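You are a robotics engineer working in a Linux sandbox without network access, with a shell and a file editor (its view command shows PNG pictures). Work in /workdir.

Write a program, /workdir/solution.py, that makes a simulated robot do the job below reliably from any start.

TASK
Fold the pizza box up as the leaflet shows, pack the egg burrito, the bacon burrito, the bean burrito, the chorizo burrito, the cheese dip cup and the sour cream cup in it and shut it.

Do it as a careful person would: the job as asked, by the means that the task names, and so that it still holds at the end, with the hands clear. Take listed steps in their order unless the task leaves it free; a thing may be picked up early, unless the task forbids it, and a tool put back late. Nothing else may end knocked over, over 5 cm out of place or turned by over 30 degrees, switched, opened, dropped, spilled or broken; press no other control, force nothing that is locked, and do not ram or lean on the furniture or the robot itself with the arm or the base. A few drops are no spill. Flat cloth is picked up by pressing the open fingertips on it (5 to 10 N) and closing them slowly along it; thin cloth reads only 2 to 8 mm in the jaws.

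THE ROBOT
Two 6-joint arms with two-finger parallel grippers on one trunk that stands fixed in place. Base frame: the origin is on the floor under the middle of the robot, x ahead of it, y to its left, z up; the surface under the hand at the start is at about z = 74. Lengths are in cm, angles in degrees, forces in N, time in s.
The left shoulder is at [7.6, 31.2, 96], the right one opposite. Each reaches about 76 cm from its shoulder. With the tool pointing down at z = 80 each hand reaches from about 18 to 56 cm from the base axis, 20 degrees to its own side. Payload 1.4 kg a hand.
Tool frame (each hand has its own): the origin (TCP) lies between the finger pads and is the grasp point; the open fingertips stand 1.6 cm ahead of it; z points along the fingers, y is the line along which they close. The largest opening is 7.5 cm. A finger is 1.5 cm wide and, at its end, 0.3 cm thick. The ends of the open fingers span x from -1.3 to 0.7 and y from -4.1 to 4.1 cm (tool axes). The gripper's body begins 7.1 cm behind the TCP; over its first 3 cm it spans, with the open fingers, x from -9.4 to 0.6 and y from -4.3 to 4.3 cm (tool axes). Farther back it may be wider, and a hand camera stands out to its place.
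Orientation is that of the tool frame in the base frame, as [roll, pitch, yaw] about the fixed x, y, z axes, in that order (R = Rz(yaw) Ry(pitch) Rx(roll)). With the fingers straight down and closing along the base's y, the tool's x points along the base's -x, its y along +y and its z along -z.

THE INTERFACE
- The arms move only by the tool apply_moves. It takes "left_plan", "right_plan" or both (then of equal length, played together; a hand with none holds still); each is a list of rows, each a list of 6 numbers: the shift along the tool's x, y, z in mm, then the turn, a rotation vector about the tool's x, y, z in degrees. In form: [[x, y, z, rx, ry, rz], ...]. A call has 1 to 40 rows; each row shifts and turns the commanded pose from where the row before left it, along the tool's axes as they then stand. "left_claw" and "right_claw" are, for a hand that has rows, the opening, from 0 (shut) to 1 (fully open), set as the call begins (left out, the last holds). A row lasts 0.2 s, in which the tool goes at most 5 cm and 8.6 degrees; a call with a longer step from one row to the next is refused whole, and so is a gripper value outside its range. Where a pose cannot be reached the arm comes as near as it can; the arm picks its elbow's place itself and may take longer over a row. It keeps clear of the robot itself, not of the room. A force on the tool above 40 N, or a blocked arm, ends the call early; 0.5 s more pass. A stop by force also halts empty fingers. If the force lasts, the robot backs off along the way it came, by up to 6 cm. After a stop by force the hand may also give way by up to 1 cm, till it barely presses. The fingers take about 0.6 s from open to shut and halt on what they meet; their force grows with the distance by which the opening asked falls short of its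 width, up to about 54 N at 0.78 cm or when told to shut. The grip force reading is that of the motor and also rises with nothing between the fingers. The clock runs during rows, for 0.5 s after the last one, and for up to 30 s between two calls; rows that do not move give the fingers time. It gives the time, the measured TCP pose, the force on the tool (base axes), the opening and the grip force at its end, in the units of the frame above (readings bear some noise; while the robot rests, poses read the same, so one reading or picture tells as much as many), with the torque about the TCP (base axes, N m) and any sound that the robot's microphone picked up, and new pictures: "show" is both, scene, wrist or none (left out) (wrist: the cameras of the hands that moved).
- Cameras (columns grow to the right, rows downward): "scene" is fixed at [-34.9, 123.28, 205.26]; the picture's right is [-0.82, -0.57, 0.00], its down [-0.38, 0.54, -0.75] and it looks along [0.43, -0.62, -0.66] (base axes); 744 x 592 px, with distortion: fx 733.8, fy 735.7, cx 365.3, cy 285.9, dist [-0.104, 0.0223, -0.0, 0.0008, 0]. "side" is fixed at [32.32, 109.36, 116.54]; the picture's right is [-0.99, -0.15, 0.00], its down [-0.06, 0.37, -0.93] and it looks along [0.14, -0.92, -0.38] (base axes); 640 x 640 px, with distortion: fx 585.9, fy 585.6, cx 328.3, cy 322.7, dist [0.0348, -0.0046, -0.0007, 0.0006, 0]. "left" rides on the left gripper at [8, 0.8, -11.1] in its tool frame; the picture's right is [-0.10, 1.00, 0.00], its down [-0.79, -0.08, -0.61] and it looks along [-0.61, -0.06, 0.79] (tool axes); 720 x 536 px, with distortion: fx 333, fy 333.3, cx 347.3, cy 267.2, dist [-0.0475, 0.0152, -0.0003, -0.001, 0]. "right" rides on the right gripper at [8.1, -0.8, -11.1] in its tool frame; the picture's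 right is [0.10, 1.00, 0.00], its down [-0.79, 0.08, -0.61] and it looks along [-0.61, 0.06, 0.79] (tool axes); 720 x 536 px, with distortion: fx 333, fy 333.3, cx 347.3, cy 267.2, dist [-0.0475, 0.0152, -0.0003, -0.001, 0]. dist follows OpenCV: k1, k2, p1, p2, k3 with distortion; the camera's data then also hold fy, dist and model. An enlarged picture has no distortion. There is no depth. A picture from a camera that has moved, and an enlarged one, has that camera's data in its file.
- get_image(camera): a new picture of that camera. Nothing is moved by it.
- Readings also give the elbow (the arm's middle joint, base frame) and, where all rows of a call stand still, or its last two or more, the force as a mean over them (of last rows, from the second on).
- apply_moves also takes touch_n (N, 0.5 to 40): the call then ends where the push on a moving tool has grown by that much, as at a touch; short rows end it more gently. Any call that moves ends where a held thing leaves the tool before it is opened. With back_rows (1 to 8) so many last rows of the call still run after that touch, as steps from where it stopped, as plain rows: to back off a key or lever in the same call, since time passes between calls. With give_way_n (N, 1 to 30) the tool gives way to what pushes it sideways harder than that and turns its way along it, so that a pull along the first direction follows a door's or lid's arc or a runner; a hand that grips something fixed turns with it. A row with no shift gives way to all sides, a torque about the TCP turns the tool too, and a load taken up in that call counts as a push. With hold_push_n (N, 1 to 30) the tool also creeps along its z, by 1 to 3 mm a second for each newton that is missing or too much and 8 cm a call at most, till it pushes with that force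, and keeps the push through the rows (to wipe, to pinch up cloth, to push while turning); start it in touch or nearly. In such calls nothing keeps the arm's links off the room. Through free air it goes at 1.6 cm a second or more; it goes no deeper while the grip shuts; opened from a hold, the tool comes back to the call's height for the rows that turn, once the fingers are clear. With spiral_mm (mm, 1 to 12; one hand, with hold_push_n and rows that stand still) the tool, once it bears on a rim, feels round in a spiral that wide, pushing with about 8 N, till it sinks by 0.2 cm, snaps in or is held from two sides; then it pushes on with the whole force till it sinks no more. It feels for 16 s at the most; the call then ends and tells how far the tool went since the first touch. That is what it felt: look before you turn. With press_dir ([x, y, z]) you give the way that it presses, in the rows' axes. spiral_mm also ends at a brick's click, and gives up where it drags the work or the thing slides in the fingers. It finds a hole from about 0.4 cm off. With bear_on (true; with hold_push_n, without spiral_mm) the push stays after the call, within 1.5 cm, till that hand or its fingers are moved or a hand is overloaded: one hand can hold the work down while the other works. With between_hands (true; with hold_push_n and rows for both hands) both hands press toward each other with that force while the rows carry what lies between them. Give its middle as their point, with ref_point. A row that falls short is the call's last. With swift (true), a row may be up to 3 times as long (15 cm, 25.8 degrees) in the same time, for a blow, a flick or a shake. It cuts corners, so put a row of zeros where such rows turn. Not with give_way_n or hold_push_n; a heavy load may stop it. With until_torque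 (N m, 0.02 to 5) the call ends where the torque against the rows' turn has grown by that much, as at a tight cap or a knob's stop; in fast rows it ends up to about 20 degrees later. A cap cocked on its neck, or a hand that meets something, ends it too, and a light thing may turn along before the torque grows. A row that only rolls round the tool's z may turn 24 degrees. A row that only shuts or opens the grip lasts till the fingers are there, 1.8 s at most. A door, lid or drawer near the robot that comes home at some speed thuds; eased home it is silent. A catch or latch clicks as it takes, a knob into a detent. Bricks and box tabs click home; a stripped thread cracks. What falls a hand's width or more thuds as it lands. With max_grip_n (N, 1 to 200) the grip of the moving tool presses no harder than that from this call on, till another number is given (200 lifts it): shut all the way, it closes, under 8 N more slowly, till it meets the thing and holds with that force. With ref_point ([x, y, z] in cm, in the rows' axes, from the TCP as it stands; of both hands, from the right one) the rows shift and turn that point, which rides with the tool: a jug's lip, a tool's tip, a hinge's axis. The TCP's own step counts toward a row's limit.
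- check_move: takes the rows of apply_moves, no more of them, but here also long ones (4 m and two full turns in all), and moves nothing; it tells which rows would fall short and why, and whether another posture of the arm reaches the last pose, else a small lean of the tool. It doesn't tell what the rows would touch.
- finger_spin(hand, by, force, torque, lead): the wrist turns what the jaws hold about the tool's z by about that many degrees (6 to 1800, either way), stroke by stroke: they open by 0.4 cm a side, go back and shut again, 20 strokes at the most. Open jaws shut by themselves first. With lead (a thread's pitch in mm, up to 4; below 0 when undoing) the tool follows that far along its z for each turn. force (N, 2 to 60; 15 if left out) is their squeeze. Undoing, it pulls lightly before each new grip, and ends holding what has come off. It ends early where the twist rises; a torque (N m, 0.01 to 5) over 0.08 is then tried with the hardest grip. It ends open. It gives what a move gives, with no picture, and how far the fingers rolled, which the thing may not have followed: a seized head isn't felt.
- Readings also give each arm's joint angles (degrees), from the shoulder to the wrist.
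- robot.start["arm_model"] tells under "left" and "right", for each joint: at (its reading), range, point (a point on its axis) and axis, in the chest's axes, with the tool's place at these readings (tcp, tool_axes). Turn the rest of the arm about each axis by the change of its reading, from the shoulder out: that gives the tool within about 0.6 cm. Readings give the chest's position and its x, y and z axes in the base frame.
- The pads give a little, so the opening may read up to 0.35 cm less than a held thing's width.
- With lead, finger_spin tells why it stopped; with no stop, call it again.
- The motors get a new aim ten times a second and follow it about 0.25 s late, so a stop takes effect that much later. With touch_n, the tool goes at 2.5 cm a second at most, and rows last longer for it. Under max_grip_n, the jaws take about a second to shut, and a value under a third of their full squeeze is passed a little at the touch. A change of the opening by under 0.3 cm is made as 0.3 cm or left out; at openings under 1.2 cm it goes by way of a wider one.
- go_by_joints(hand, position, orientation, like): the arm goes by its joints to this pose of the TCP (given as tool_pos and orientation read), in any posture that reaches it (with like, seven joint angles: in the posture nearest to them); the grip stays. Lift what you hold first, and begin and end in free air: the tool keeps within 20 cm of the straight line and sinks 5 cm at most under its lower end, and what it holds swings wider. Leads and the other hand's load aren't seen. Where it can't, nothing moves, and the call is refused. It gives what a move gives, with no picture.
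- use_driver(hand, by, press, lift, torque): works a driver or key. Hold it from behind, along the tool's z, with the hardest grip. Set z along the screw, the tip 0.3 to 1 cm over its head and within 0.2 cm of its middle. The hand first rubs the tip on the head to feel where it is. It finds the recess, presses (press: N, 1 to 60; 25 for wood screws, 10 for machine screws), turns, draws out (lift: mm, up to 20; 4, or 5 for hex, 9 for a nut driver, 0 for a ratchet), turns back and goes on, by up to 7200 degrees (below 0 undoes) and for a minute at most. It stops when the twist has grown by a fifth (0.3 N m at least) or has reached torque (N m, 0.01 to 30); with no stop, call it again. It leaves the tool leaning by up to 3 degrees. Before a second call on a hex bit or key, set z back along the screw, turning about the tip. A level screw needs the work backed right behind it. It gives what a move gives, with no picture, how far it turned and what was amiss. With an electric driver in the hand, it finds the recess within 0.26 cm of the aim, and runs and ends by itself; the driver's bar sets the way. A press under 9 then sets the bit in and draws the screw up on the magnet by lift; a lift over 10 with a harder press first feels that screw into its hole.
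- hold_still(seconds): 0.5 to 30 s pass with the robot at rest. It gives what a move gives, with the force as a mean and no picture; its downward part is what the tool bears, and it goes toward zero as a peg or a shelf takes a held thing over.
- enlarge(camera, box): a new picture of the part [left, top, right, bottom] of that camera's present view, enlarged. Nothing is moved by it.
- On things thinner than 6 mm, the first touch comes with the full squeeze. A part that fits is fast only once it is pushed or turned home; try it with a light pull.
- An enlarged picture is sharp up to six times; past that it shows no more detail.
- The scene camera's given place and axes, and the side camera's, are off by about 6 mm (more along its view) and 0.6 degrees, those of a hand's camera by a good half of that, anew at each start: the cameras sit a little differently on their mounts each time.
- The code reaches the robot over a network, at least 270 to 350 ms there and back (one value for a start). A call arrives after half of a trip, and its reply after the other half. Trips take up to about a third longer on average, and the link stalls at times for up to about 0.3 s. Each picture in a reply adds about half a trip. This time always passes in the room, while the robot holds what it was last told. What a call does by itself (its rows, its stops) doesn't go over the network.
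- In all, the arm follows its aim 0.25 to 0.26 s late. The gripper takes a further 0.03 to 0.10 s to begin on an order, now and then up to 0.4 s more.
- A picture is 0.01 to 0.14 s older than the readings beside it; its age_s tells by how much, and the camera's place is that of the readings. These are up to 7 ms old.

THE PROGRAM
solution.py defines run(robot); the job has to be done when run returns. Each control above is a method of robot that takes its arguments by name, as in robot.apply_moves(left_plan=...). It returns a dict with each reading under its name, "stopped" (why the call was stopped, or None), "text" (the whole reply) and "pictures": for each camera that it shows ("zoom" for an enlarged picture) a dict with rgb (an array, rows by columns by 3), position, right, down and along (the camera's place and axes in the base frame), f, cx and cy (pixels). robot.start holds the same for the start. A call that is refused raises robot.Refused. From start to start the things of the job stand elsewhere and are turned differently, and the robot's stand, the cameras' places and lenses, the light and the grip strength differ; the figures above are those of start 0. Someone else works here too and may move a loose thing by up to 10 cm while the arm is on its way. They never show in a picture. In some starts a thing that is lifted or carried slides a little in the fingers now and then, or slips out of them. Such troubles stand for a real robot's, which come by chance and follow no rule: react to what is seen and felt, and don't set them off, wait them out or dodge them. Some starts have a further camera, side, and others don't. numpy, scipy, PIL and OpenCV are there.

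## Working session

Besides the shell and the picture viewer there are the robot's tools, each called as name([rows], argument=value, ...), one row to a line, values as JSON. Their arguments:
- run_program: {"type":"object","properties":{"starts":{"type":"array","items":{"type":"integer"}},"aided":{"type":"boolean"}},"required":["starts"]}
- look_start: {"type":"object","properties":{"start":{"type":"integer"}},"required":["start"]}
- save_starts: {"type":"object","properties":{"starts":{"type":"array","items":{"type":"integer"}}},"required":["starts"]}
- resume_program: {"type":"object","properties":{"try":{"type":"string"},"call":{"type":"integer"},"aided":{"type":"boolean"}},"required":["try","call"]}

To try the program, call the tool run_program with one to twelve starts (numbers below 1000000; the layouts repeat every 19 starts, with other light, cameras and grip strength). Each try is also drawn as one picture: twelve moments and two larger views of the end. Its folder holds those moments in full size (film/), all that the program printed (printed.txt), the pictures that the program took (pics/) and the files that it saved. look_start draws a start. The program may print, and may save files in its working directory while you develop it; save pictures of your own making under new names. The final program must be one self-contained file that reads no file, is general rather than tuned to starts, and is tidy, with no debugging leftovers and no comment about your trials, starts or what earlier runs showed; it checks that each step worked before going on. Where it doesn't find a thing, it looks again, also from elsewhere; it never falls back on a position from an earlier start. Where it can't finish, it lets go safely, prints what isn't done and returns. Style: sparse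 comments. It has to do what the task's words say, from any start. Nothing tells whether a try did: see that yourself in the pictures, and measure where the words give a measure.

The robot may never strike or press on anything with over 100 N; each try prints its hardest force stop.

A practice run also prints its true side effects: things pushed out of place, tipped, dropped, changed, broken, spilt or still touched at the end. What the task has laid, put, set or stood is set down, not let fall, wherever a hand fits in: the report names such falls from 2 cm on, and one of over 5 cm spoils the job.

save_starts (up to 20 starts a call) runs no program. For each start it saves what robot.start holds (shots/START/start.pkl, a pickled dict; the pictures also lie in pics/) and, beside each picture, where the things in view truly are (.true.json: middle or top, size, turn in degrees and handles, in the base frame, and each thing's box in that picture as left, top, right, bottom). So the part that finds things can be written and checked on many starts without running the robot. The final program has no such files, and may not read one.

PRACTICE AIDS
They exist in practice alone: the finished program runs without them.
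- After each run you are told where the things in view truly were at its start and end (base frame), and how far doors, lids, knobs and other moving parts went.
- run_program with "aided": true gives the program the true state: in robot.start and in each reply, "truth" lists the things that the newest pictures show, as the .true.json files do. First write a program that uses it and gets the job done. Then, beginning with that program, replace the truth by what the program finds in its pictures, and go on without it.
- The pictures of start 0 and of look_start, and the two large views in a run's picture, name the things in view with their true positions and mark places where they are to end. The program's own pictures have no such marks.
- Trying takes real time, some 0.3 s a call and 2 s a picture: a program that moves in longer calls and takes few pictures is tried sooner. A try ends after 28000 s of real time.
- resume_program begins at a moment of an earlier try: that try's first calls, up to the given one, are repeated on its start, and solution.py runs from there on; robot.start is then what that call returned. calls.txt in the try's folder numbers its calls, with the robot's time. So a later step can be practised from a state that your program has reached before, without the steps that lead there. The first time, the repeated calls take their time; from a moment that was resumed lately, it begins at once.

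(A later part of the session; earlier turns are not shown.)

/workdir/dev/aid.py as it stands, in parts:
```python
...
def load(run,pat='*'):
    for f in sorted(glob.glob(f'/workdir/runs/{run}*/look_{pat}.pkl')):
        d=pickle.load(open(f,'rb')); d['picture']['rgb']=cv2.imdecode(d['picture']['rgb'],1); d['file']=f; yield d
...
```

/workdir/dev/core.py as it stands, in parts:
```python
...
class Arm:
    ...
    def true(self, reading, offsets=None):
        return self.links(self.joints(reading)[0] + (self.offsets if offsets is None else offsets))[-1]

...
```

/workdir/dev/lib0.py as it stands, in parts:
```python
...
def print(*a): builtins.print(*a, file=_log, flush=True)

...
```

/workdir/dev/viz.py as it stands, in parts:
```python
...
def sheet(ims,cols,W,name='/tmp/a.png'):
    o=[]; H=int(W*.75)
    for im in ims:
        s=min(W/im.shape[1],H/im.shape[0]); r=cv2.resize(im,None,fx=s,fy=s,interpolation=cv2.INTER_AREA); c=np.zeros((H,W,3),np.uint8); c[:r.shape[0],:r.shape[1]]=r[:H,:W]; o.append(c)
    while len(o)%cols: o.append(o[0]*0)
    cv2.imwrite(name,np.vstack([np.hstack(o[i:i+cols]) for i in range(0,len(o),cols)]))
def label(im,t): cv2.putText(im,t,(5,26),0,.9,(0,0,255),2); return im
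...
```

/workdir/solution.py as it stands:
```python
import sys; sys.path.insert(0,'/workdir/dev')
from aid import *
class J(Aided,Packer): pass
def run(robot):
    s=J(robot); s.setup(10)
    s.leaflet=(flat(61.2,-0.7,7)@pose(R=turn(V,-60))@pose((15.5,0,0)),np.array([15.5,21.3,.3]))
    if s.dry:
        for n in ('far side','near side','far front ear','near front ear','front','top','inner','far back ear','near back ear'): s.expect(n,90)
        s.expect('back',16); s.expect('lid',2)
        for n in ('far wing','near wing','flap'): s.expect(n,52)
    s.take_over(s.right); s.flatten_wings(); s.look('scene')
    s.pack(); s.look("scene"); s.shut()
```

```bash
cd /workdir; cat dev/ops.py
```

```text
from lib0 import *
Z=74.0; ZOOM=[]
def low(h,p,R):
    c,r=balls(h,p,R); return (c[2:,2]-r[2:]).min()-Z
def margin(h,p,R,F=(0,0,0),at=None):
    pc,Rc=loaded(h,p,R,np.asarray(F,float),at)
    return min(ik(h,p,R)[1],ik(h,pc,Rc)[1],5*min(bar(h,p,R),bar(h,pc,Rc)),10*low(h,p,R)+10)
def park(b,h):
    sg=1 if h=='left' else -1; p,R=b.meas(h)
    travel(b,h,np.array([30,42.*sg,95]),Rz(az_of(h,[30,42*sg]))@DOWN)
def easy(h,p,R,m=3,shift=9):
    """the pose, leaning outward as far as the arm needs"""
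    A=Rz(az_of(h,p))
    for a in range(0,61,3):
        Q=A@Ry(-a)@A.T@R; o=p+[min(shift,max(0,3-bar(h,p,Q))),0,0]
        if ik(h,o,Q)[1]>m: return o,Q
    return p,R
def rise(h,p,R,z):
    return [easy(h,p+up*dz,R,shift=max(0,dz-5)*.4) for dz in np.linspace(0,z-p[2],int((z-p[2])/3)+2)[1:]] if z>p[2] else []
def travel(b,h,p1,R1,z=88,**kw):
    """up, over by joint interpolation, down"""
    A=[b.cmd[h]]+rise(h,*b.cmd[h],z); Cc=rise(h,p1,R1,z)[::-1]+[(p1,R1)]
    qa,qc=ik(h,*A[-1])[0],ik(h,*Cc[0])[0]
    n=int(max(np.abs(qa-qc).max()/7,np.linalg.norm(A[-1][0]-Cc[0][0])/4))+1
    b.go(**{h:A[1:]+[(*easy(h,*fk(h,qa+(qc-qa)*i/n)[:2],m=0),1) for i in range(1,n)]+Cc},**kw)
def bearable(h,p,R,F,at):
    """the command for as much of F as the arm can bear here, and that share"""
    q=ik(h,p,R)[0]
    for k in np.arange(1,-.01,-.05):
        pc,Rc=loaded(h,p,R,np.asarray(F,float)*k,at); qc,m=ik(h,pc,Rc)
        if np.linalg.norm(pc-p)<12 and m>1 and bar(h,pc,Rc)>.3 and np.abs(qc-q)[3:].max()<10: break
    return pc,Rc,k
def plan_crease(H0,d,hands,span=(-7,-3.5,0,3.5,7),rmax=45):
    ax=np.cross(d,up); o=[]
    for h in hands:
        for s in span:
            H=H0+ax*s
            for sg in (1,-1):
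                for lam in range(-30,31,5):
                    R0=frame(-up,y=sg*d)@Ry(lam); m=99; k=1
                    for rho,w,ins,N in ((-12,6.4,-1.6,0),(-3,5.85,.3,25),(18,5.5,0,24),(rmax,5.2,0,9),(0,0,0,8),(45,0,0,5)):
                        R=rotv(ax*rho)@R0; P=H-d*ins; p=P-R@[0,-sg*w/2,1.6]
                        m=min(m,margin(h,p,R))
                        if m>0: k=min(k,bearable(h,p,R,-up*N,P)[2])
                    o.append((float(round(min(m,6)+k*20*(m>0)-abs(lam)*.05-abs(s)*.1,1)),h,s,sg,lam,round(m),float(round(k,2))))
    o.sort(reverse=True); print('plan',o[0]); return o[0][:5]
def crease(b,H0,d,L,hands,N=25,rmax=45,then=None,**kw):
    ax=np.cross(d,up); _,h,s,sg,lam=plan_crease(H0,d,hands,rmax=rmax,**kw); H=H0+ax*s
    C=h[0]+'c'; R0=frame(-up,y=sg*d)@Ry(lam); cx=-.3-np.sign(lam)*.7
    def pose(P,w,rho,N,share=1,n=None,Fin=0):
        R=rotv(ax*rho)@R0; p=P-R@[cx,-sg*w/2,1.6]
        o=bearable(h,p,R,-up*N-d*Fin,P+R@[0,sg*w/2*(1-share),0])[:2]; return (*o,n) if n else o
    def width(): return b.last[h+'_gripper_width']
    def inner(z=None):
        p,R=b.meas(h); P=p+R@[cx,-sg*width()/2,1.6]
        return P if z is None else np.array([*P[:2],z[2]])
    def roll(): return np.degrees(np.arcsin(sg*b.meas(h)[1][2,1]))
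    def look(): b.pic(h); b.angles()
    def go(*way,c=None,**k): b.go(**{h:list(way)},**({} if c is None else {C:c/7.5}),**k)
    w=L+.9; r0=-12; P=H+d*(L+1.1-w)+up*1.3
    travel(b,h,*pose(P+up*1.2,w,r0,0),**{C:w/7.5},max_grip_n=200)
    e=P+up*1.2-inner(); e[2]=0; P0=P+e*.7
    go(pose(P0-up*1.,w,r0,0,n=6),pose(P0-up*.5,w,r0,3,0,2),tag='touch')
    P=inner(); P0=P.copy(); f=2.5
    for i in range(4):
        go(pose(P0-d*1.8,w,r0,3,0,6 if i==0 else 3,f),tag='slide'); moved=(P0-inner())@d
        if moved>1.5: break
        f+=min(1.2,(2.-moved)*1.2)
    look()
    P=inner(); lo=None; r0=-6; P=P-up*np.radians(6)*w
    for i in range(12):
        go(pose(P,w,r0,N,0,8 if i==0 else 1,2),tag='press'); tq=sg*(b.meas(h)[1].T@b.last[h+'_wrist_torque'])[0]
        print('   level',round(r0,1),round(roll()-r0,1),round(tq,2))
        if tq>-.1 and lo is not None: break
        if tq<-.3: lo=r0
        st=-2. if lo is None else 1.2 if tq<-.55 else .5
        r0+=st; P=P-up*np.radians(st)*w/2
    r0-=max(0,tq-.1)
    go(pose(P,w-.2,r0,N,0,4,2),c=0,max_grip_n=7,tag='nip')
    P=inner(P); w=width()
    go(pose(P,w,r0,N,.1,3,3),pose(P+d*.2,w-.2,r0+3,N,1,5,4),pose(P+d*(w-L),L,r0+27,N-1,1,8,3),c=0,max_grip_n=15,tag='lift'); look()
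    rho=27
    for it in range(5):
        P=inner(P); w=6.2 if it else 7.2
        go(pose(P,w,r0+rho,14,1,2,-1),pose(P,w,r0-2,20,1,rho//7+1),c=w,max_grip_n=200,tag='back')
        go(pose(P,5.4,r0,23,1,3),c=0,max_grip_n=16 if it==0 else 24,tag='close'); look()
        if width()<1.5: break
        if width()>5.6: P=inner(P); go(pose(P+d*.4,5.3,r0,23,1,3,1),c=5.0,max_grip_n=200,tag='seat')
        P=inner(P); w=width()+.25; rho=rmax
        go(pose(P,w,r0+18,21,1,5),pose(P,w,r0+rmax,14,1,7,-1),c=0,max_grip_n=18 if it==0 else 24,tag='up'); look()
        if b.last[h+'_gripper_force']<4: print('MISSED'); p,R=b.meas(h); go((p,R,5),*rise(h,p,R,82)); look(); return None
        if width()<3.9: break
    P=inner(P)
    go(pose(P,0,r0+rmax,12,1,4),c=0,max_grip_n=40,tag='pinch'); look(); P=inner(P)
    go(pose(P,0,r0+49,5,1,4),tag='over'); look()
    go(pose(P,0,r0,0,1,8),tag='ease')
    if then:
        b.pic(h); W,B=b.box(); c,yaw=then; T=Rz(yaw)@B.T; p,R=b.cmd[h]
        go((np.array([*c,74])+T@(p-W(0,0,0))+up*.4,T@R),v=1.5,w=3,tag='carry')
    p,R=b.cmd[h]; go((p,R,2),*rise(h,p,R,84),c=5.5,tag='off'); look()
    return h

def tcp(P,R,off=(0,0,1.6)): return np.asarray(P,float)-R@np.asarray(off,float),R
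def other(h): return 'left' if h=='right' else 'right'
def stances(h,P,tilts=(0,12,24,36),rolls=(0,45,-45,90,-90)):
    return [(t,lean(az_of(h,P),t,r)) for t in tilts for r in rolls]
def press(b,h,spots,N,avoid):
    """hold the card down at one of the spots, clear of the other hand's poses"""
    o=[]
    for i,P in enumerate(spots):
        for az in range(0,360,45):
            for t in (0,12,24):
                for r in range(0,360,45):
                    if t==0 and az: continue
                    R=lean(az,t,r); p,_=tcp(P,R); m=margin(h,p,R)
                    if m<3: continue
                    pc,Rc,k=bearable(h,p,R,-up*N,P)
                    g=min(gap(*((x,a) if h=='left' else (a,x))) for a in avoid for x in ((p,R),(pc,Rc)))
                    o.append((min(m,10)*.3+min(g,8)+k*15-t*.05-i*.3,i,R,m,g,k))
    sc,i,R,m,g,k=max(o,key=lambda t:t[0]); P=spots[i]; print('press',i,round(m),round(g,1),round(k,2))
    travel(b,h,*tcp(P+up*1.5,R),**{h[0]+'c':0},max_grip_n=200)
    b.go(**{h:[(*tcp(P-up*.7,R),4),(*bearable(h,*tcp(P,R),-up*N,P)[:2],6)]},tag='hold')
def release(b,h):
    p,R=b.meas(h); b.go(**{h:[(p,R,4),*rise(h,p,R,84)]},tag='release')
def ear_path(b,h,su,sv,top=142):
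    W,B=b.box(); H=W(su*10.9,sv*10.3,4.); e=B[:,1]*sv; o=[]
    for sg,r in ((1,3.6),(-1,4.1)):
        for t in (0,6,12,18):
            T=rotv(-B[:,1]*t*np.sign(B[:,0]@(H-[6,30 if h=='left' else -30,0]))); way=[]
            for th in np.linspace(0,top,15):
                Q=Rz(th*su*sv); way.append((H+Q@e*r,T@Q@frame(-up,x=-sg*e)))
            o.append((min(8,*(margin(h,*x) for x in way))-t*.15+sg*.2,sg,t,way))
    m,sg,t,way=max(o,key=lambda x:x[0]); print('ear',h,su,sv,round(m,1),sg,t)
    return way
def ear(b,h,su,sv,top=142):
    way=ear_path(b,h,su,sv,top); C=h[0]+'c'; W,B=b.box(); p,R=way[0]
    travel(b,h,p+B[:,0]*su*.6,R,z=84,**{C:.6},max_grip_n=200); b.pic(h)
    b.go(**{h:[(p,R,3)],C:0},max_grip_n=25,tag='pinch'); b.pic(h); b.angles()
    b.go(**{h:way},tag='ear'); b.pic(h); b.angles()
    b.go(**{h:way[:7:-1]},tag='back'); p,R=way[8]
    b.go(**{h:[(p,R,2),*rise(h,p,R,84)],C:.35},max_grip_n=200,tag='out'); b.pic(h); b.angles()

def pair(h,x,a): return gap(*((x,a) if h=='left' else (a,x)))
def grip_wall(b,h,spots,avoid,N=12):
    """pinch an upright wall at one of the spots (point on the wall, outward normal, how far out it leans there)"""
    o=[]
    for i,(P,n,out) in enumerate(spots):
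        for sg in (1,-1):
            for lam in range(-35,36,7):
                R=frame(-up,y=sg*n)@Ry(lam); m=min(margin(h,P,R),margin(h,P+up*4,R))
                if m<2: continue
                pc,Rc,k=bearable(h,P,R,-up*N,P)
                g=min([9]+[pair(h,x,a) for a in avoid for x in ((P,R),(pc,Rc))])
                o.append((min(m,10)*.3+min(g,6)+k*10-abs(lam)*.05-i*.3,i,R,m,g,k,sg,lam))
    sc,i,R,m,g,k,sg,lam=max(o,key=lambda t:t[0]); P,n,out=spots[i]; print('grip',i,round(m),round(g,1),round(k,2),sg,lam); C=h[0]+'c'
    travel(b,h,P+n*out+up*4.5,R,**{C:.6},max_grip_n=200)
    b.go(**{h:[(P+n*out,R,4)]}); b.pic(h)
    b.go(**{h:[(P,R,6)],C:0},max_grip_n=45,tag='grip')
    return P,R
def bear(h,P,R,N=12,n=5): return (*bearable(h,P,R,-up*N,P)[:2],n)
def front_plan(b,h):
    W,B=b.box(); v=B[:,1]; ax=B[:,0]
    def dirn(a): return -v*np.cos(np.radians(a))+up*np.sin(np.radians(a))
    H=W(0,-10.65,.15)
    def grip(phi,psi): return H+dirn(phi)*5.8+dirn(psi)*3.9
    path=[(38,60),(50,66),(60,73),(70,82),(80,92),(90,102),(96,110)]
    def Rof(psi,sg,l): return rotv(ax*(90-psi))@frame(-up,y=v*sg)@Ry(l)
    sg,l=max(((sg,l) for sg in (1,-1) for l in (-20,-10,0,10,20)),key=lambda c:min(8,*(margin(h,*tcp(H+dirn(f)*r,Rof(45,*c),(0,-c[0]*3.5,1.6))) for f,r in ((5,13),(40,8),(90,4))))-abs(c[1])*.1)
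    return H,dirn,grip,path,(lambda s:Rof(s,sg,l)),sg
def front_up(b,h):
    W,B=b.box(); v=B[:,1]; C=h[0]+'c'; g=other(h)
    H,dirn,grip,path,Rof,sg=front_plan(b,h)
    G,RG=grip_wall(b,g,[(W(su*10.6,vv,3.3),B[:,0]*su,.6) for vv in (5,8) for su in (-1,1)],[(W(0,-9,4),Rof(90)),(W(0,-7,10),Rof(90))])
    b.pic('scene'); b.angles()
    R=Rof(45); P=H-v*13.4+up*2.3; off=(-.3,-sg*3.5,1.6)
    travel(b,h,*tcp(P,R,off),**{C:7/7.5},max_grip_n=200)
    b.go(**{g:[(G+up*6,RG,6)]},tag='tilt'); b.pic(h); b.pic('side'); b.angles()
    b.go(**{h:[tip(h,P+v*3.6,R,v*1.5,6,off)]},tag='slide'); b.pic(h)
    b.go(**{g:[(G,RG,6),bear(g,G,RG)]},tag='down'); b.pic(h); b.pic('side'); b.angles()
    for fs in (((20,9.5,1,2.5),(30,8.8,.7,3),(40,8,.5,3.5)),((55,7.3,0,4),(70,6.9,0,4.5),(82,6.7,0,4.5),(91,6.7,0,4.5))):
        b.go(**{h:[tip(h,H+dirn(f)*r,R,-dirn(f)*c+dirn(f+90)*t,4,off) for f,r,c,t in fs]},tag='lift'); b.pic(h); b.pic('side'); b.angles()
    p=b.cmd[h][0]
    b.go(**{h:[(p-v*7-up*.5,R,6),easy(h,p-v*11+up*4,R)]},tag='off'); b.pic(h); b.angles()
    if b.truth['pizza box front wall']['now']<30: raise RuntimeError('front')
    return G,RG
def upright(b,g,G,RG,a=12,N=12):
    W,B=b.box(); su=np.sign((G-W(0,0))@B[:,0]); T=rotv(-B[:,1]*su*a); O=G-up*3.2
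    b.go(**{g:[bear(g,O+T@(G-O),T@RG,N)]},tag='upright')
def front_over(b,h,G,RG):
    W,B=b.box(); v=B[:,1]; ax=B[:,0]; C=h[0]+'c'; g=other(h); su=np.sign((G-W(0,0))@ax)
    def at(y,z): return W(0,-10.65+y,z)
    def arc(a,r=4.6): return at(.3+r*np.sin(np.radians(a)),5.8+r*np.cos(np.radians(a)))
    def nrm(a): return v*np.cos(np.radians(a))-up*np.sin(np.radians(a))
    def Rof(t,sg,l): return rotv(ax*t)@frame(-up,y=v*sg)@Ry(l)
    sg,l=max(((sg,l) for sg in (1,-1) for l in (-20,-10,0,10,20)),key=lambda c:min(8,*(margin(h,at(y,z),Rof(t,*c)) for y,z,t in ((-12,9,15),(2,9,15),(0,3,0))))-abs(c[1])*.1)
    def pose(P,F,t=15,w=6.6,n=3): return tip(h,P,Rof(t,sg,l),F,n,off=(0,sg*w/2,1.6))
    def look(): b.pic(h); b.pic('side'); b.angles()
    travel(b,h,*pose(at(-9,7.5),(0,0,0))[:2],z=90,**{C:6.6/7.5})
    b.go(**{h:[pose(at(-6,9),v*1),pose(at(-3,10),v*2),pose(arc(-8),v*3)]},tag='stop'); look()
    upright(b,g,G,RG)
    b.go(**{h:[pose(arc(a),nrm(a)*4.5) for a in (15,35,55,75)]},tag='over'); look()
    p,R=b.meas(g); b.go(**{g:[(p,R,4)]}); b.go(**{g:[(p,R,2),*rise(g,p,R,85)],g[0]+'c':.45},max_grip_n=200,tag='leave'); look()
    G,RG=grip_wall(b,g,[(W(-su*10.6,vv,3.3),-B[:,0]*su,.8) for vv in (5,8)],[(at(0,3),Rof(0,sg,l)),b.meas(h)]); look()
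    upright(b,g,G,RG); look()
    for part,w in (((90,105),6.6),((120,135),5.8),((150,),4.5)):
        b.go(**{h:[pose(arc(a),nrm(a)*5,15-(a-90)*.15,w) for a in part],C:w/7.5},tag='over'); look()
    R=Rof(0,sg,l)
    b.go(**{h:[(at(.35,3.4),R,8)],C:0},max_grip_n=40,tag='squeeze'); look()
    b.go(**{h:[(*loaded(h,at(.35,3.4),R,-up*10),6)]},tag='down'); look()
    b.go(**{h:[(at(.35,3.4),R,3),(at(.35,10),R,5)],C:.6},max_grip_n=200,tag='off'); look()
def flat_path(b,h,su,vv=-6):
    W,B=b.box(); d=-B[:,0]*su; o=[]
    pts=[(-3.6,4.2,0,0),(-1.5,4.2,.5,0),(.6,4.3,2,0),(2.4,3.8,3,-2),(3.6,2.6,2,-4),(4.1,1.4,1,-5),(4.2,.5,0,-7)]
    for az in range(0,360,45):
        for t in (0,10,20):
            for r in range(0,360,45):
                if t==0 and az: continue
                R=lean(az,t,r); P=[W(su*10.15,vv,z)+d*y for y,z,*_ in pts]
                m=min(margin(h,*tcp(x,R)) for x in (P[0],P[-1])); g=min(pair(h,tcp(x,R),b.meas(other(h))) for x in (P[0],P[3],P[-1]))
                o.append((min(m,10)*.3+min(g,6)+R[:,2]@d*4+abs(R[:,0]@d)-t*.03,R,P))
    sc,R,P=max(o,key=lambda t:t[0])
    return [tip(h,x,R,d*fy+up*fz,3) for x,(_,_,fy,fz) in zip(P,pts)]
def flatten(b,h,su,wait=0):
    way=flat_path(b,h,su)
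    travel(b,h,*way[0][:2],z=85,**{h[0]+'c':0})
    b.go(**{h:way[1:]},tag='flat'); b.pic(h); b.angles()
    if wait: b.r.hold_still(seconds=wait)
    b.go(**{h:[(*x[:2],1) for x in way[-2::-1]]},tag='back'); b.pic(h); b.angles()
def seat_plan(b,h):
    W,B=b.box(); g=other(h); v=B[:,1]; ax=B[:,0]; o=[]
    for su in (1,-1):
      for ur,ul in ((5,-6),(7.5,-6),(7.5,-8)):
        for sg in (1,-1):
          for l in (-30,-15,0,15,30):
            R=frame(-up,y=v*sg)@Ry(l); p=W(su*ur,-10.3,3.); m=margin(h,p,R)
            if m<2: continue
            for sx in (1,-1):
              for t in (0,12,24,36):
                for t2 in (0,15,30):
                  Q=rotv(-ax*t2)@rotv(-v*su*t)@frame(-up,x=v*sx); P=W(su*ul,-10.1,5.9); q,_=tcp(P,Q,(-.3,0,1.6)); m2=margin(g,q,Q)
                  if m2<2: continue
                  qc,Qc,k=bearable(g,q,Q,-up*22,P); gp=min(pair(h,(p,R),x) for x in ((q,Q),(qc,Qc)))
                  o.append((min(m,m2,8)*.3+3*min(gp,1.5)+k*10-abs(l)*.03-t*.04-t2*.05+ul*.1,p,R,P,Q,(su,ur,ul,sg,l,sx,t,t2,round(gp,1),k)))
    r=max(o,key=lambda t:t[0]); print('seat',r[-1]); return r[1:5]

def hold_front(b,h,u=0):
    W,B=b.box()
    return grip_wall(b,h,[(W(u,-10.3,3.6),-B[:,1],0)],[])
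def shift(b,h,G,RG,c,yaw):
    W,B=b.box(); T=Rz(yaw)@B.T; G1=np.array([*c,74])+T@(G-W(0,0)); R1=T@RG
    b.go(**{h:[(G+up*.3,RG,2),(G1+up*.3,R1)]},v=1.5,w=2.5,tag='shift')
    b.go(**{h:[bear(h,G1,R1,10)]}); b.pic('scene'); b.pic(h); b.angles()
    return G1,R1
def back_ear(b,h,su,wend):
    W,B=b.box(); u=B[:,0]*su; v=B[:,1]; H=W(su*10.15,10.3,2.6); C=h[0]+'c'; w=6.2
    def pos(a): a=np.radians(a); return H+4.2*(v*np.cos(a)-u*np.sin(a))+.8*(u*np.cos(a)+v*np.sin(a))+u*w/2
    def m(a): a=np.radians(a); return u*np.cos(a)+v*np.sin(a)
    Rs=[rotv(-v*t)@frame(-up,x=v*sx) for t in (-14,-7,0,7,14,21) for sx in (-1,1)]
    R=max(Rs,key=lambda R:min(8,*(min(margin(h,*tcp(pos(a),R)),2*pair(h,tcp(pos(a),R),b.meas(other(h)))) for a in (-15,90,130)))+R[2,2]*-20-R[:,0]@v*.5)
    print('ear',su,np.round(R[:,0]@v),np.round(R[:,2],2))
    def look(): b.pic(h); b.angles(1)
    travel(b,h,*tcp(pos(-15),R),z=84,**{C:w/7.5},max_grip_n=200)
    b.go(**{h:[tip(h,pos(a),R,-m(a)*1.5,2) for a in range(0,136,15)]},tag='sweep'); look()
    P=H-v*3.2-u*(wend/2-.15)
    b.go(**{h:[(*tcp(P,R),4),(*tcp(P,R),3)],C:wend/7.5},tag='squeeze'); look()
    b.go(**{h:[(*tcp(P,R),2)],C:3/7.5}); b.go(**{h:rise(h,*tcp(P,R),84)},tag='out'); look()

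def tilt_up(b,h,su,end=92):
    """tip the tray about its back crease"""
    W,B=b.box(); u=B[:,0]; O=W(0,10.66,.15); P=W(su*10.15,6.,3.4); o=[]; C=h[0]+'c'
    def at(R,a): T=rotv(-u*a); return O+T@(P-O),T@R
    for sg in (1,-1):
        for t in (15,25,35,45,55):
            R=rotv(u*t)@frame(-up,y=u*sg); o.append((min(10,*(margin(h,*at(R,a)) for a in (0,45,end))),t,sg,R))
    m,t,sg,R=max(o,key=lambda x:x[0]-abs(x[1]-45)*.01); print('tilt',m,t,sg)
    def look(): b.pic('side'); b.pic(h); b.angles(1)
    travel(b,h,P+up*5,R,**{C:.5},max_grip_n=200)
    b.go(**{h:[(P,R,4)]}); b.go(**{h:[(P,R,5)],C:0},tag='grip')
    for seq in ((10,20,30),(45,60),(75,end)):
        b.go(**{h:[(*loaded(h,*at(R,a),-up*8,O+u*su*10),4) for a in seq]},tag='tilt'); look()
    b.go(**{h:[(*at(R,a),3) for a in (75,60,45,30,15,0)]},tag='back'); look()
    b.go(**{h:[(P,R,3)],C:.5}); b.go(**{h:rise(h,P,R,85)}); look()
```

```bash
cd /workdir; cat dev/viz.py dev/rect.py; cat dev/fitc.py dev/fitk.py; ls shots/0 shots/0/pics; cat runs/060_start2/solution.py | head -60; python3 - <<'E'
import json
d=json.load(open('/workdir/shots/0/pics/000_scene.true.json')) if 0 else None
E
```

```text
import sys; sys.path.insert(0,'/workdir/dev')
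from core import *
def draw(view,state,im=None,col=(255,0,0),allp=False):
    im=view.rgb[...,::-1].copy() if im is None else im
    F=frames_in_camera(view,state)
    if allp:
        P=at(F[EDGE_PANEL],EDGE_POINT); vis=card_depth(F,P)>1-.5/norm(P); px=view.pixels(P)[vis&(P[:,2]>2)]
    else: px=outline_in_view(view,F)[2]
    for p in px: cv2.circle(im,(int(p[0]*8),int(p[1]*8)),8,col,-1,cv2.LINE_AA,3)
    return im
def sheet(ims,cols,W,name='/tmp/a.png'):
    o=[]; H=int(W*.75)
    for im in ims:
        s=min(W/im.shape[1],H/im.shape[0]); r=cv2.resize(im,None,fx=s,fy=s,interpolation=cv2.INTER_AREA); c=np.zeros((H,W,3),np.uint8); c[:r.shape[0],:r.shape[1]]=r[:H,:W]; o.append(c)
    while len(o)%cols: o.append(o[0]*0)
    cv2.imwrite(name,np.vstack([np.hstack(o[i:i+cols]) for i in range(0,len(o),cols)]))
def label(im,t): cv2.putText(im,t,(5,26),0,.9,(0,0,255),2); return im
def tool(S,h): return pose(S[h+'_tool_pos'],Rotation.from_euler('xyz',S[h+'_orientation'],degrees=True).as_matrix())
np.set_printoptions(suppress=True,precision=2,linewidth=200)
def view_of(d,arms):
    a=arms.get(d['camera'])
    if a: a.reading=d['reading']
    return View(d['picture'],a)
def calib(D,n=99,noise=(1.5,-1,2)):
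    arms={h:Arm(h) for h in('left','right')}; S=[]; pl=D[0]['truth'][0]+[noise[0],noise[1],0,0,0,noise[2]]
    for h,a in arms.items():
        Dh=[d for d in D if d['camera']==h]
        sh=[mount_shift(view_of(d,arms),d['opening']) for d in Dh[:n+4]]; a.shift=np.median([x for x in sh if x is not None],0); k=0
        for d in Dh:
            v=view_of(d,arms); x=np.zeros(27); x[PLACE]=pl; sp=np.zeros(27); sp[:6]=[3,3,3,1.5,1.5,1]
            f=fit_box(v,x,sp,(40,28,20,14,10,7,5,3.5,2.5,2,1.6))
            if f.agree>100 and f.disagree<.25*f.agree and k<n: S.append((a,v,f)); k+=1
    return arms,calibrate(list(arms.values()),S,pl)
import sys,pickle,json,glob,numpy as np,cv2
sys.path.insert(0,'/workdir/dev')
from top import project
def truth(n):
    T={}
    for f in glob.glob(f'/workdir/shots/{n}/pics/*.true.json'):
        j=json.load(open(f)); j=j['things'] if isinstance(j,dict) and 'things' in j else j
        for t in j: T[t['name']]=t
    return T
def rect(c,cen,yaw,u0,u1,v0,v1,s,z=74.28):
    U,V=np.meshgrid(np.arange(u0,u1,1/s),np.arange(v1,v0,-1/s)); a=np.radians(yaw)
    P=np.stack([cen[0]+U*np.cos(a)-V*np.sin(a),cen[1]+U*np.sin(a)+V*np.cos(a),U*0+z],-1)
    uv,d=project(c,P); uv[d<1]=-9
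    return cv2.remap(c['rgb'],uv[...,0].astype('f4'),uv[...,1].astype('f4'),cv2.INTER_CUBIC)
import sys,pickle,re,numpy as np
sys.path.insert(0,'/workdir/dev')
from lib0 import ik,fk,Rot,Rz,Ry
from scipy.optimize import least_squares
np.set_printoptions(precision=1,suppress=True,linewidth=200)
o=pickle.load(open('/workdir/runs/025_start5/probe.pkl','rb'))
def lerp(a,b,t): return a[0]+(b[0]-a[0])*t, a[1]@Rot.from_rotvec(Rot.from_matrix(a[1].T@b[1]).as_rotvec()*t).as_matrix()
def frames(h,p,R):
    sg=1 if h=='left' else -1; q,_=ik(h,p,R); J=fk(h,q)[2]
    Rf=Rz(-sg*q[0])@Ry(q[1]+q[2]-90); Rw=Rf@Ry(q[3]); Ru=Rz(-sg*q[0])@Ry(q[1])
    return [(p,R*[1,sg,1]),(J[3][0],Rw),(J[2][0],Rf),(J[2][0],Ru)]
S=[];Bd=[]
for x in o:
    t=x[-1]; sh=[float(v) for v in re.findall(r'short by ([\d.]+) cm',t)]
    if x[0]=='pair':
        if 'body' in t: continue
        if not sh: S.append((frames('left',*x[2]),frames('right',*x[4]),1)); continue
        fr={h:1-float(m.group(1))/np.linalg.norm(b[0]-a[0]) for h,a,b in(('left',x[1],x[2]),('right',x[3],x[4])) if (m:=re.search(h+r' hand would.*?short by ([\d.]+) cm',t))}
        S.append((frames('left',*x[2]),frames('right',*x[4]),-1))
        S.append((frames('left',*lerp(x[1],x[2],fr.get('left',1))),frames('right',*lerp(x[3],x[4],fr.get('right',1))),0))
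    else:
        if not sh: Bd.append((frames(x[0],*x[2]),1))
        else:
            Bd.append((frames(x[0],*x[2]),-1)); Bd.append((frames(x[0],*lerp(x[1],x[2],1-sh[0]/np.linalg.norm(x[2][0]-x[1][0]))),0))

S=[s for s in S if s[2]]; Bd=[s for s in Bd if s[1]]
def model(v):
    L=[(0,0,y,0,v[0]) for y in(-3.8,3.8)]+[(0,x,y*v[1],-7.8,v[2]) for x in(v[3],-4.4,v[4]) for y in(-1,0,1)]+[(0,-2.5,y,-4,v[5]) for y in(-4,4)]
    L+=[(0,-4.4,0,-12,v[6]),(0,-4.4,0,-16.6,v[7]),(0,4,0,-11.5,v[8]),(0,v[9],.8,v[10],v[11])]
    L+=[(1,0,0,0,v[12]),(1,v[13],0,v[14],v[15])]+[(2,0,0,0,v[16]),(2,3,0,6,v[17])]+[(2,x,0,6,v[18]) for x in(8,12,16,20)]+[(3,0,0,z,v[19]) for z in(-5,-10,-15)]
    return np.array(L,float)
v0=np.array([1.2,4,2.2,-7.6,-1.2,2,4,4,1.2,8.6,-12,2.4,4.2,5,3,3.6,4.5,4,3.6,3.8, 14,84,90])
k=model(v0)[:,0].astype(int)
def pack(F): return np.array([[f[i][0] for i in k] for f in F]),np.array([[f[i][1] for i in k] for f in F])
A=pack([s[0] for s in S]);B=pack([s[1] for s in S]);y=np.array([s[2] for s in S])
C=pack([s[0] for s in Bd]);yb=np.array([s[1] for s in Bd])
def cen(X,P): return X[0]+np.einsum('nkij,kj->nki',X[1],P[:,:3])
def gaps(v,arg=False):
    P=model(v)[:,1:]; fx,z0,z1=v[-3:]
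    g=(np.linalg.norm(cen(A,P)[:,:,None]-cen(B,P)[:,None],axis=3)-P[:,3,None]-P[:,3]).reshape(len(y),-1)
    if arg: return g.argmin(1)
    c=cen(C,P)[:,:19]; d=np.hypot(np.maximum(c[...,0]-fx,0),np.maximum(np.maximum(z0-c[...,2],c[...,2]-z1),0))
    return g.min(1),(d-P[:19,3]).min(1)
def res(v):
    g,gb=gaps(v); f=lambda g,y:np.minimum(g*y-.15,0)
    return np.concatenate([f(g,y),f(gb,yb),(v-v0)*.2])
r=least_squares(res,v0,loss='soft_l1',f_scale=.5,max_nfev=40); g,gb=gaps(r.x); print(r.x.round(1).tolist())
a=gaps(r.x,True)
for i in np.argsort(g*y)[:14]: print(y[i],round(g[i],1),divmod(a[i],len(k)))
for g,y in((g,y),(gb,yb)): print(np.sort(g[y==1])[:8],np.sort(g[y==-1])[-8:])
import sys,glob
from lib0 import *
from kin import fk,M
def jac(side,q):
    q7=np.insert(q,2,0); P,A=fk(side,q7); J=np.zeros((6,6))
    for i in range(6):
        d=q.copy(); d[i]+=.01; P2,A2=fk(side,np.insert(d,2,0))
        J[:3,i]=(P2-P)/100/np.radians(.01); J[3:,i]=Rot.from_matrix(A2@A.T).as_rotvec()/np.radians(.01)
    return J
X=[];Y=[]
for f in sys.argv[1:]:
  for h,p,R,pc,Rc,q,F,T in pickle.load(open(glob.glob(f'/workdir/runs/{f}_*/data.pkl')[0],'rb')):
    qm,_=ik(h,p,R); qc,m=ik(h,pc,Rc)
    if m<1: continue
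    X.append(np.radians(qm-qc)); Y.append(jac(h,qm).T@np.r_[F,T])
X=np.array(X);Y=np.array(Y)
for i in range(6):
    k,c=np.polyfit(X[:,i],Y[:,i],1); builtins.print(i,round(k,1),round(c,2),'res',round(np.std(Y[:,i]-k*X[:,i]-c),3),'range',np.round(np.degrees([X[:,i].min(),X[:,i].max()]),1))
shots/0:
pics
start.pkl

shots/0/pics:
000_left.json
000_left.png
000_left.true.json
000_right.json
000_right.png
000_right.true.json
000_scene.json
000_scene.png
000_scene.true.json
000_side.json
000_side.png
000_side.true.json
import sys; sys.path.insert(0,'/workdir/dev')
from aid import *
class J(Logged,Cell): pass
def run(robot):
    s=J(robot); s.place,_=s.spy.state(); s.items=s.spy.items(); r=np.random.default_rng(0)
    def pic(c): s.record(c,s.robot.get_image(camera=c)['pictures'][c])
    for a in s.arms: s.park(a)
    for a in s.arms:
        for x,y,z,l,t in ((32,25,100,45,0),(32,12,100,55,-10),(30,30,104,25,-30),(34,10,100,15,-20)):
            s.travel(a,pose((x,y*a.side,z),upright(180+t*a.side,l,t*a.side))); pic(a.name)
        k=0
        while k<22:
            p=at(s.box,(r.uniform(-12,8),r.uniform(-18,30),r.uniform(7,20))); R=upright(r.uniform(0,360),r.uniform(0,30),r.uniform(0,360))
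            T=pose(p,R)
            if s.room(a,T[None],7.5)[0]<1.5 or p[0]>47: continue
            s.travel(a,T); pic(a.name); k+=1
            if k%4==0:
                T=T@pose(R=turn(UP,70*np.sign(a.joints(T)[0][5])*a.side))
                if s.room(a,T[None],7.5)[0]>1: s.travel(a,T); pic(a.name)
        s.park(a)
```

View /workdir/start0/pics/000_scene.png

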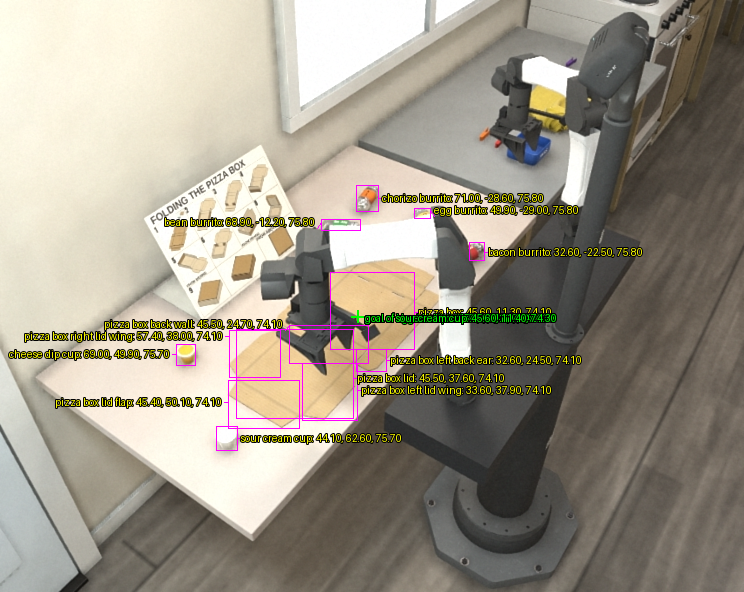

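```bash
cd /workdir; cat > /tmp/s.py <<'E'
from viz import *
import pickle
ims=[]
for n in range(19):
    S=pickle.load(open(f'/workdir/shots/{n}/start.pkl','rb')); p=S['pictures']['scene']
    print(n,np.round(p['position']),np.round(p['along'],2),round(p['f']),p['rgb'].shape,list(S['pictures']))
    ims.append(label(np.ascontiguousarray(p['rgb'][...,::-1]),str(n)))
sheet(ims,5,400)
E
dev/py /tmp/s.py
```

```text
0 [-35. 123. 205.] [ 0.43 -0.62 -0.66] 734 (592, 744, 3) ['scene', 'right', 'left', 'side']
1 [ 68. -65. 164.] [-0.3   0.56 -0.77] 556 (592, 744, 3) ['scene', 'right', 'left', 'side']
2 [-59. 147. 228.] [ 0.46 -0.61 -0.64] 734 (592, 744, 3) ['scene', 'right', 'left', 'side']
3 [ 43. -86. 147.] [-0.24  0.71 -0.66] 525 (592, 744, 3) ['scene', 'right', 'left', 'side']
4 [-20. -64. 197.] [ 0.43  0.44 -0.79] 690 (592, 744, 3) ['scene', 'right', 'left', 'side']
5 [-24.  78. 190.] [ 0.41 -0.55 -0.73] 734 (592, 744, 3) ['scene', 'right', 'left', 'side']
6 [  1.  -1. 147.] [ 0.35 -0.08 -0.93] 361 (592, 744, 3) ['scene', 'right', 'left', 'side']
7 [ 43.  69. 160.] [ 0.05 -0.64 -0.77] 489 (592, 744, 3) ['scene', 'right', 'left', 'side']
8 [ 17. -77. 144.] [ 0.18  0.71 -0.68] 568 (592, 744, 3) ['scene', 'right', 'left', 'side']
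9 [-24. -52. 148.] [ 0.67  0.48 -0.57] 575 (592, 744, 3) ['scene', 'right', 'left', 'side']
10 [ 63. -87. 144.] [-0.31  0.73 -0.6 ] 537 (592, 744, 3) ['scene', 'right', 'left', 'side']
11 [ 67. -60. 157.] [-0.33  0.58 -0.74] 493 (592, 744, 3) ['scene', 'right', 'left', 'side']
12 [ 71.  73. 154.] [-0.37 -0.56 -0.74] 484 (592, 744, 3) ['scene', 'right', 'left', 'side']
13 [  52. -103.  179.] [-0.19  0.69 -0.7 ] 693 (592, 744, 3) ['scene', 'right', 'left', 'side']
14 [ 81. -55. 172.] [-0.37  0.33 -0.87] 526 (592, 744, 3) ['scene', 'right', 'left', 'side']
15 [ -10. -151.  175.] [ 0.32  0.78 -0.54] 734 (592, 744, 3) ['scene', 'right', 'left', 'side']
16 [ 22. -60. 168.] [ 0.3   0.5  -0.82] 498 (592, 744, 3) ['scene', 'right', 'left', 'side']
17 [ 68. -82. 147.] [-0.36  0.66 -0.66] 529 (592, 744, 3) ['scene', 'right', 'left', 'side']
18 [ 67.  44. 174.] [-0.26 -0.45 -0.85] 450 (592, 744, 3) ['scene', 'right', 'left', 'side']
```

View /tmp/a.png

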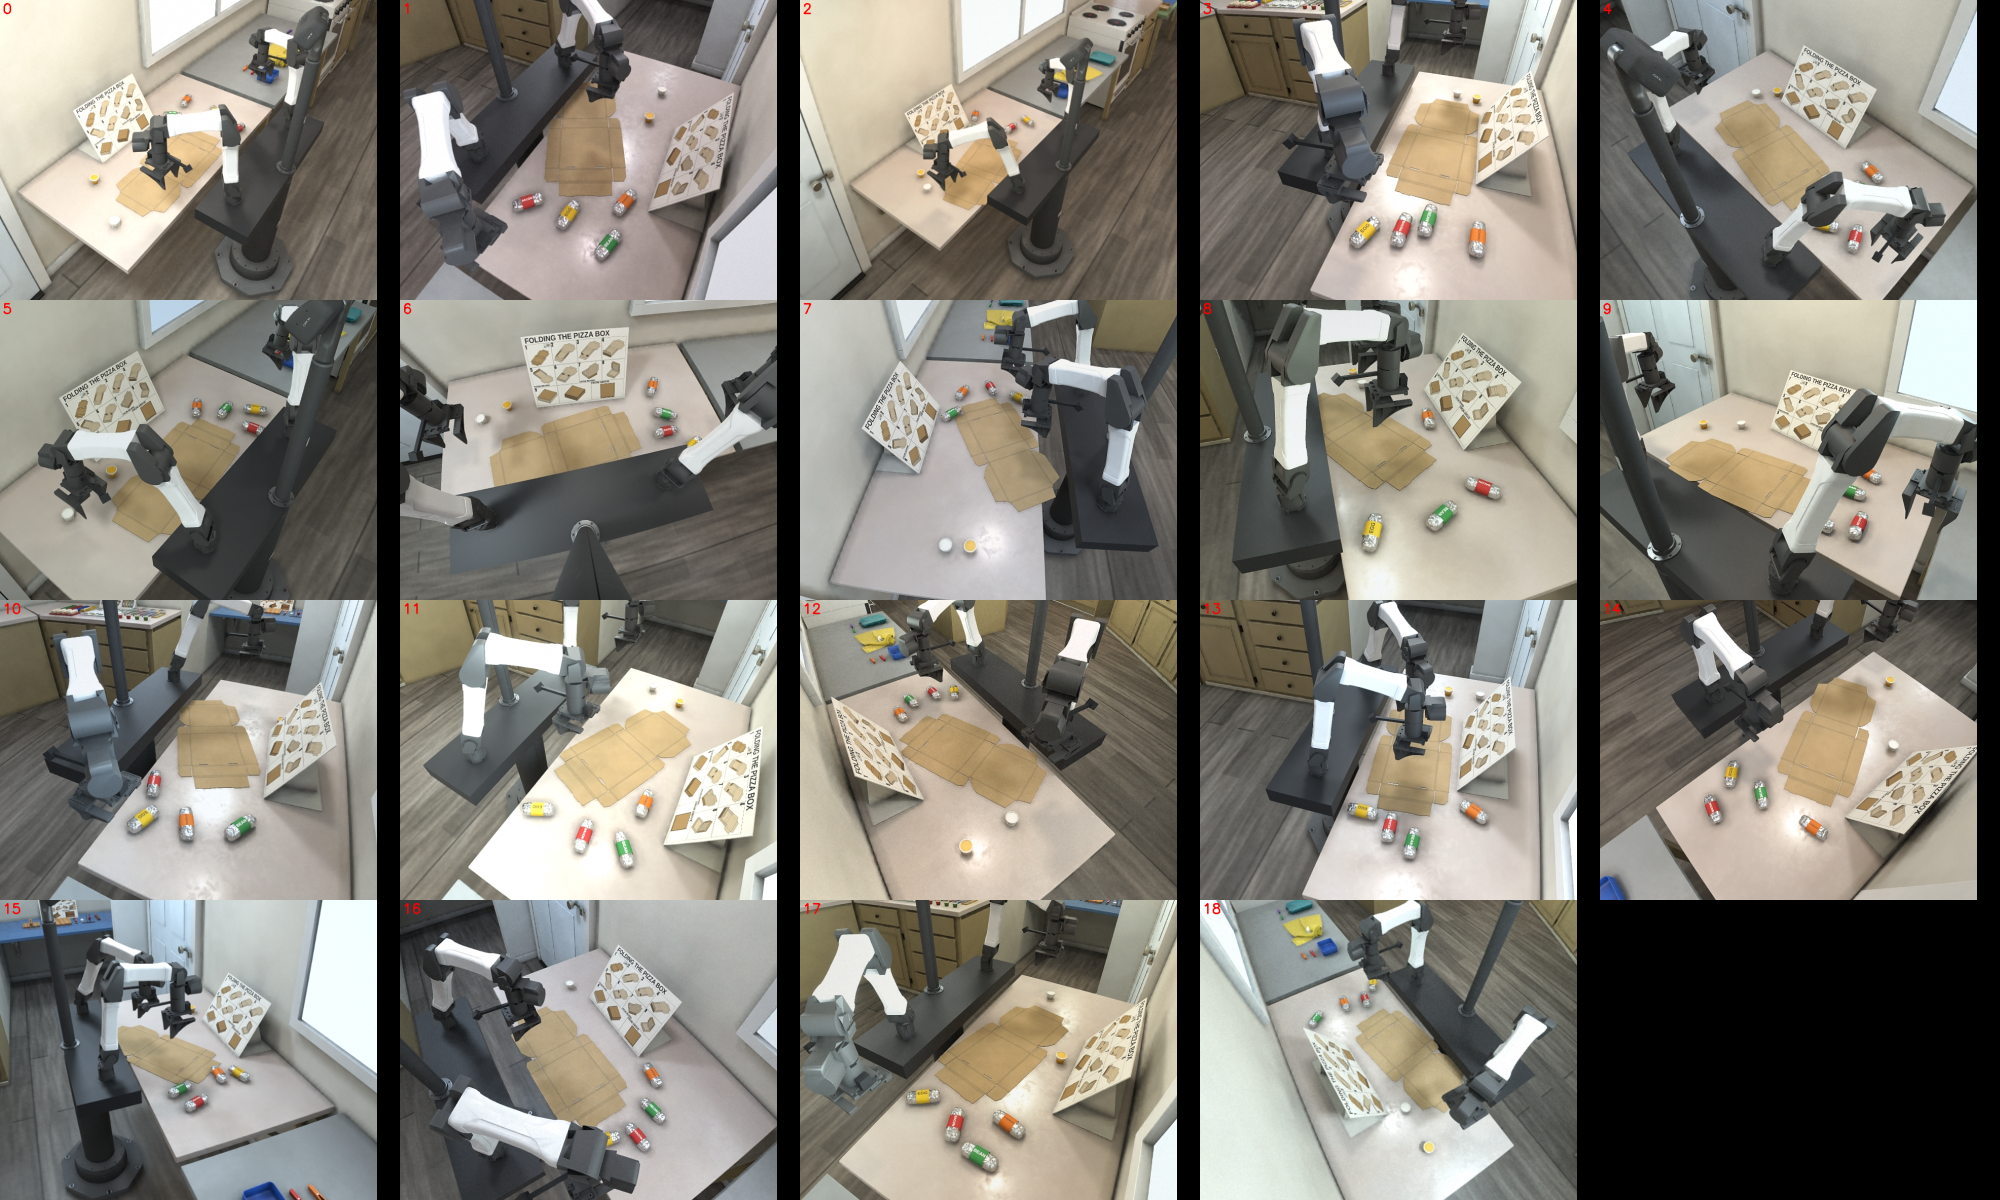

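```bash
cd /workdir; cat > /tmp/s.py <<'E'
from viz import *
import os; os.chdir('/tmp')
from aid import load
ims=[]
for r in ('060_start2','060_start4'):
    D=list(load(r))
    for h in ('left','right'):
        for d in [d for d in D if d['camera']==h][:4]:
            ims.append(label(np.ascontiguousarray(d['picture']['rgb'][...,::-1]),f"{d['n']} {h[0]}"))
sheet(ims,4,400)
E
dev/py /tmp/s.py
```

```text
(no output)
```

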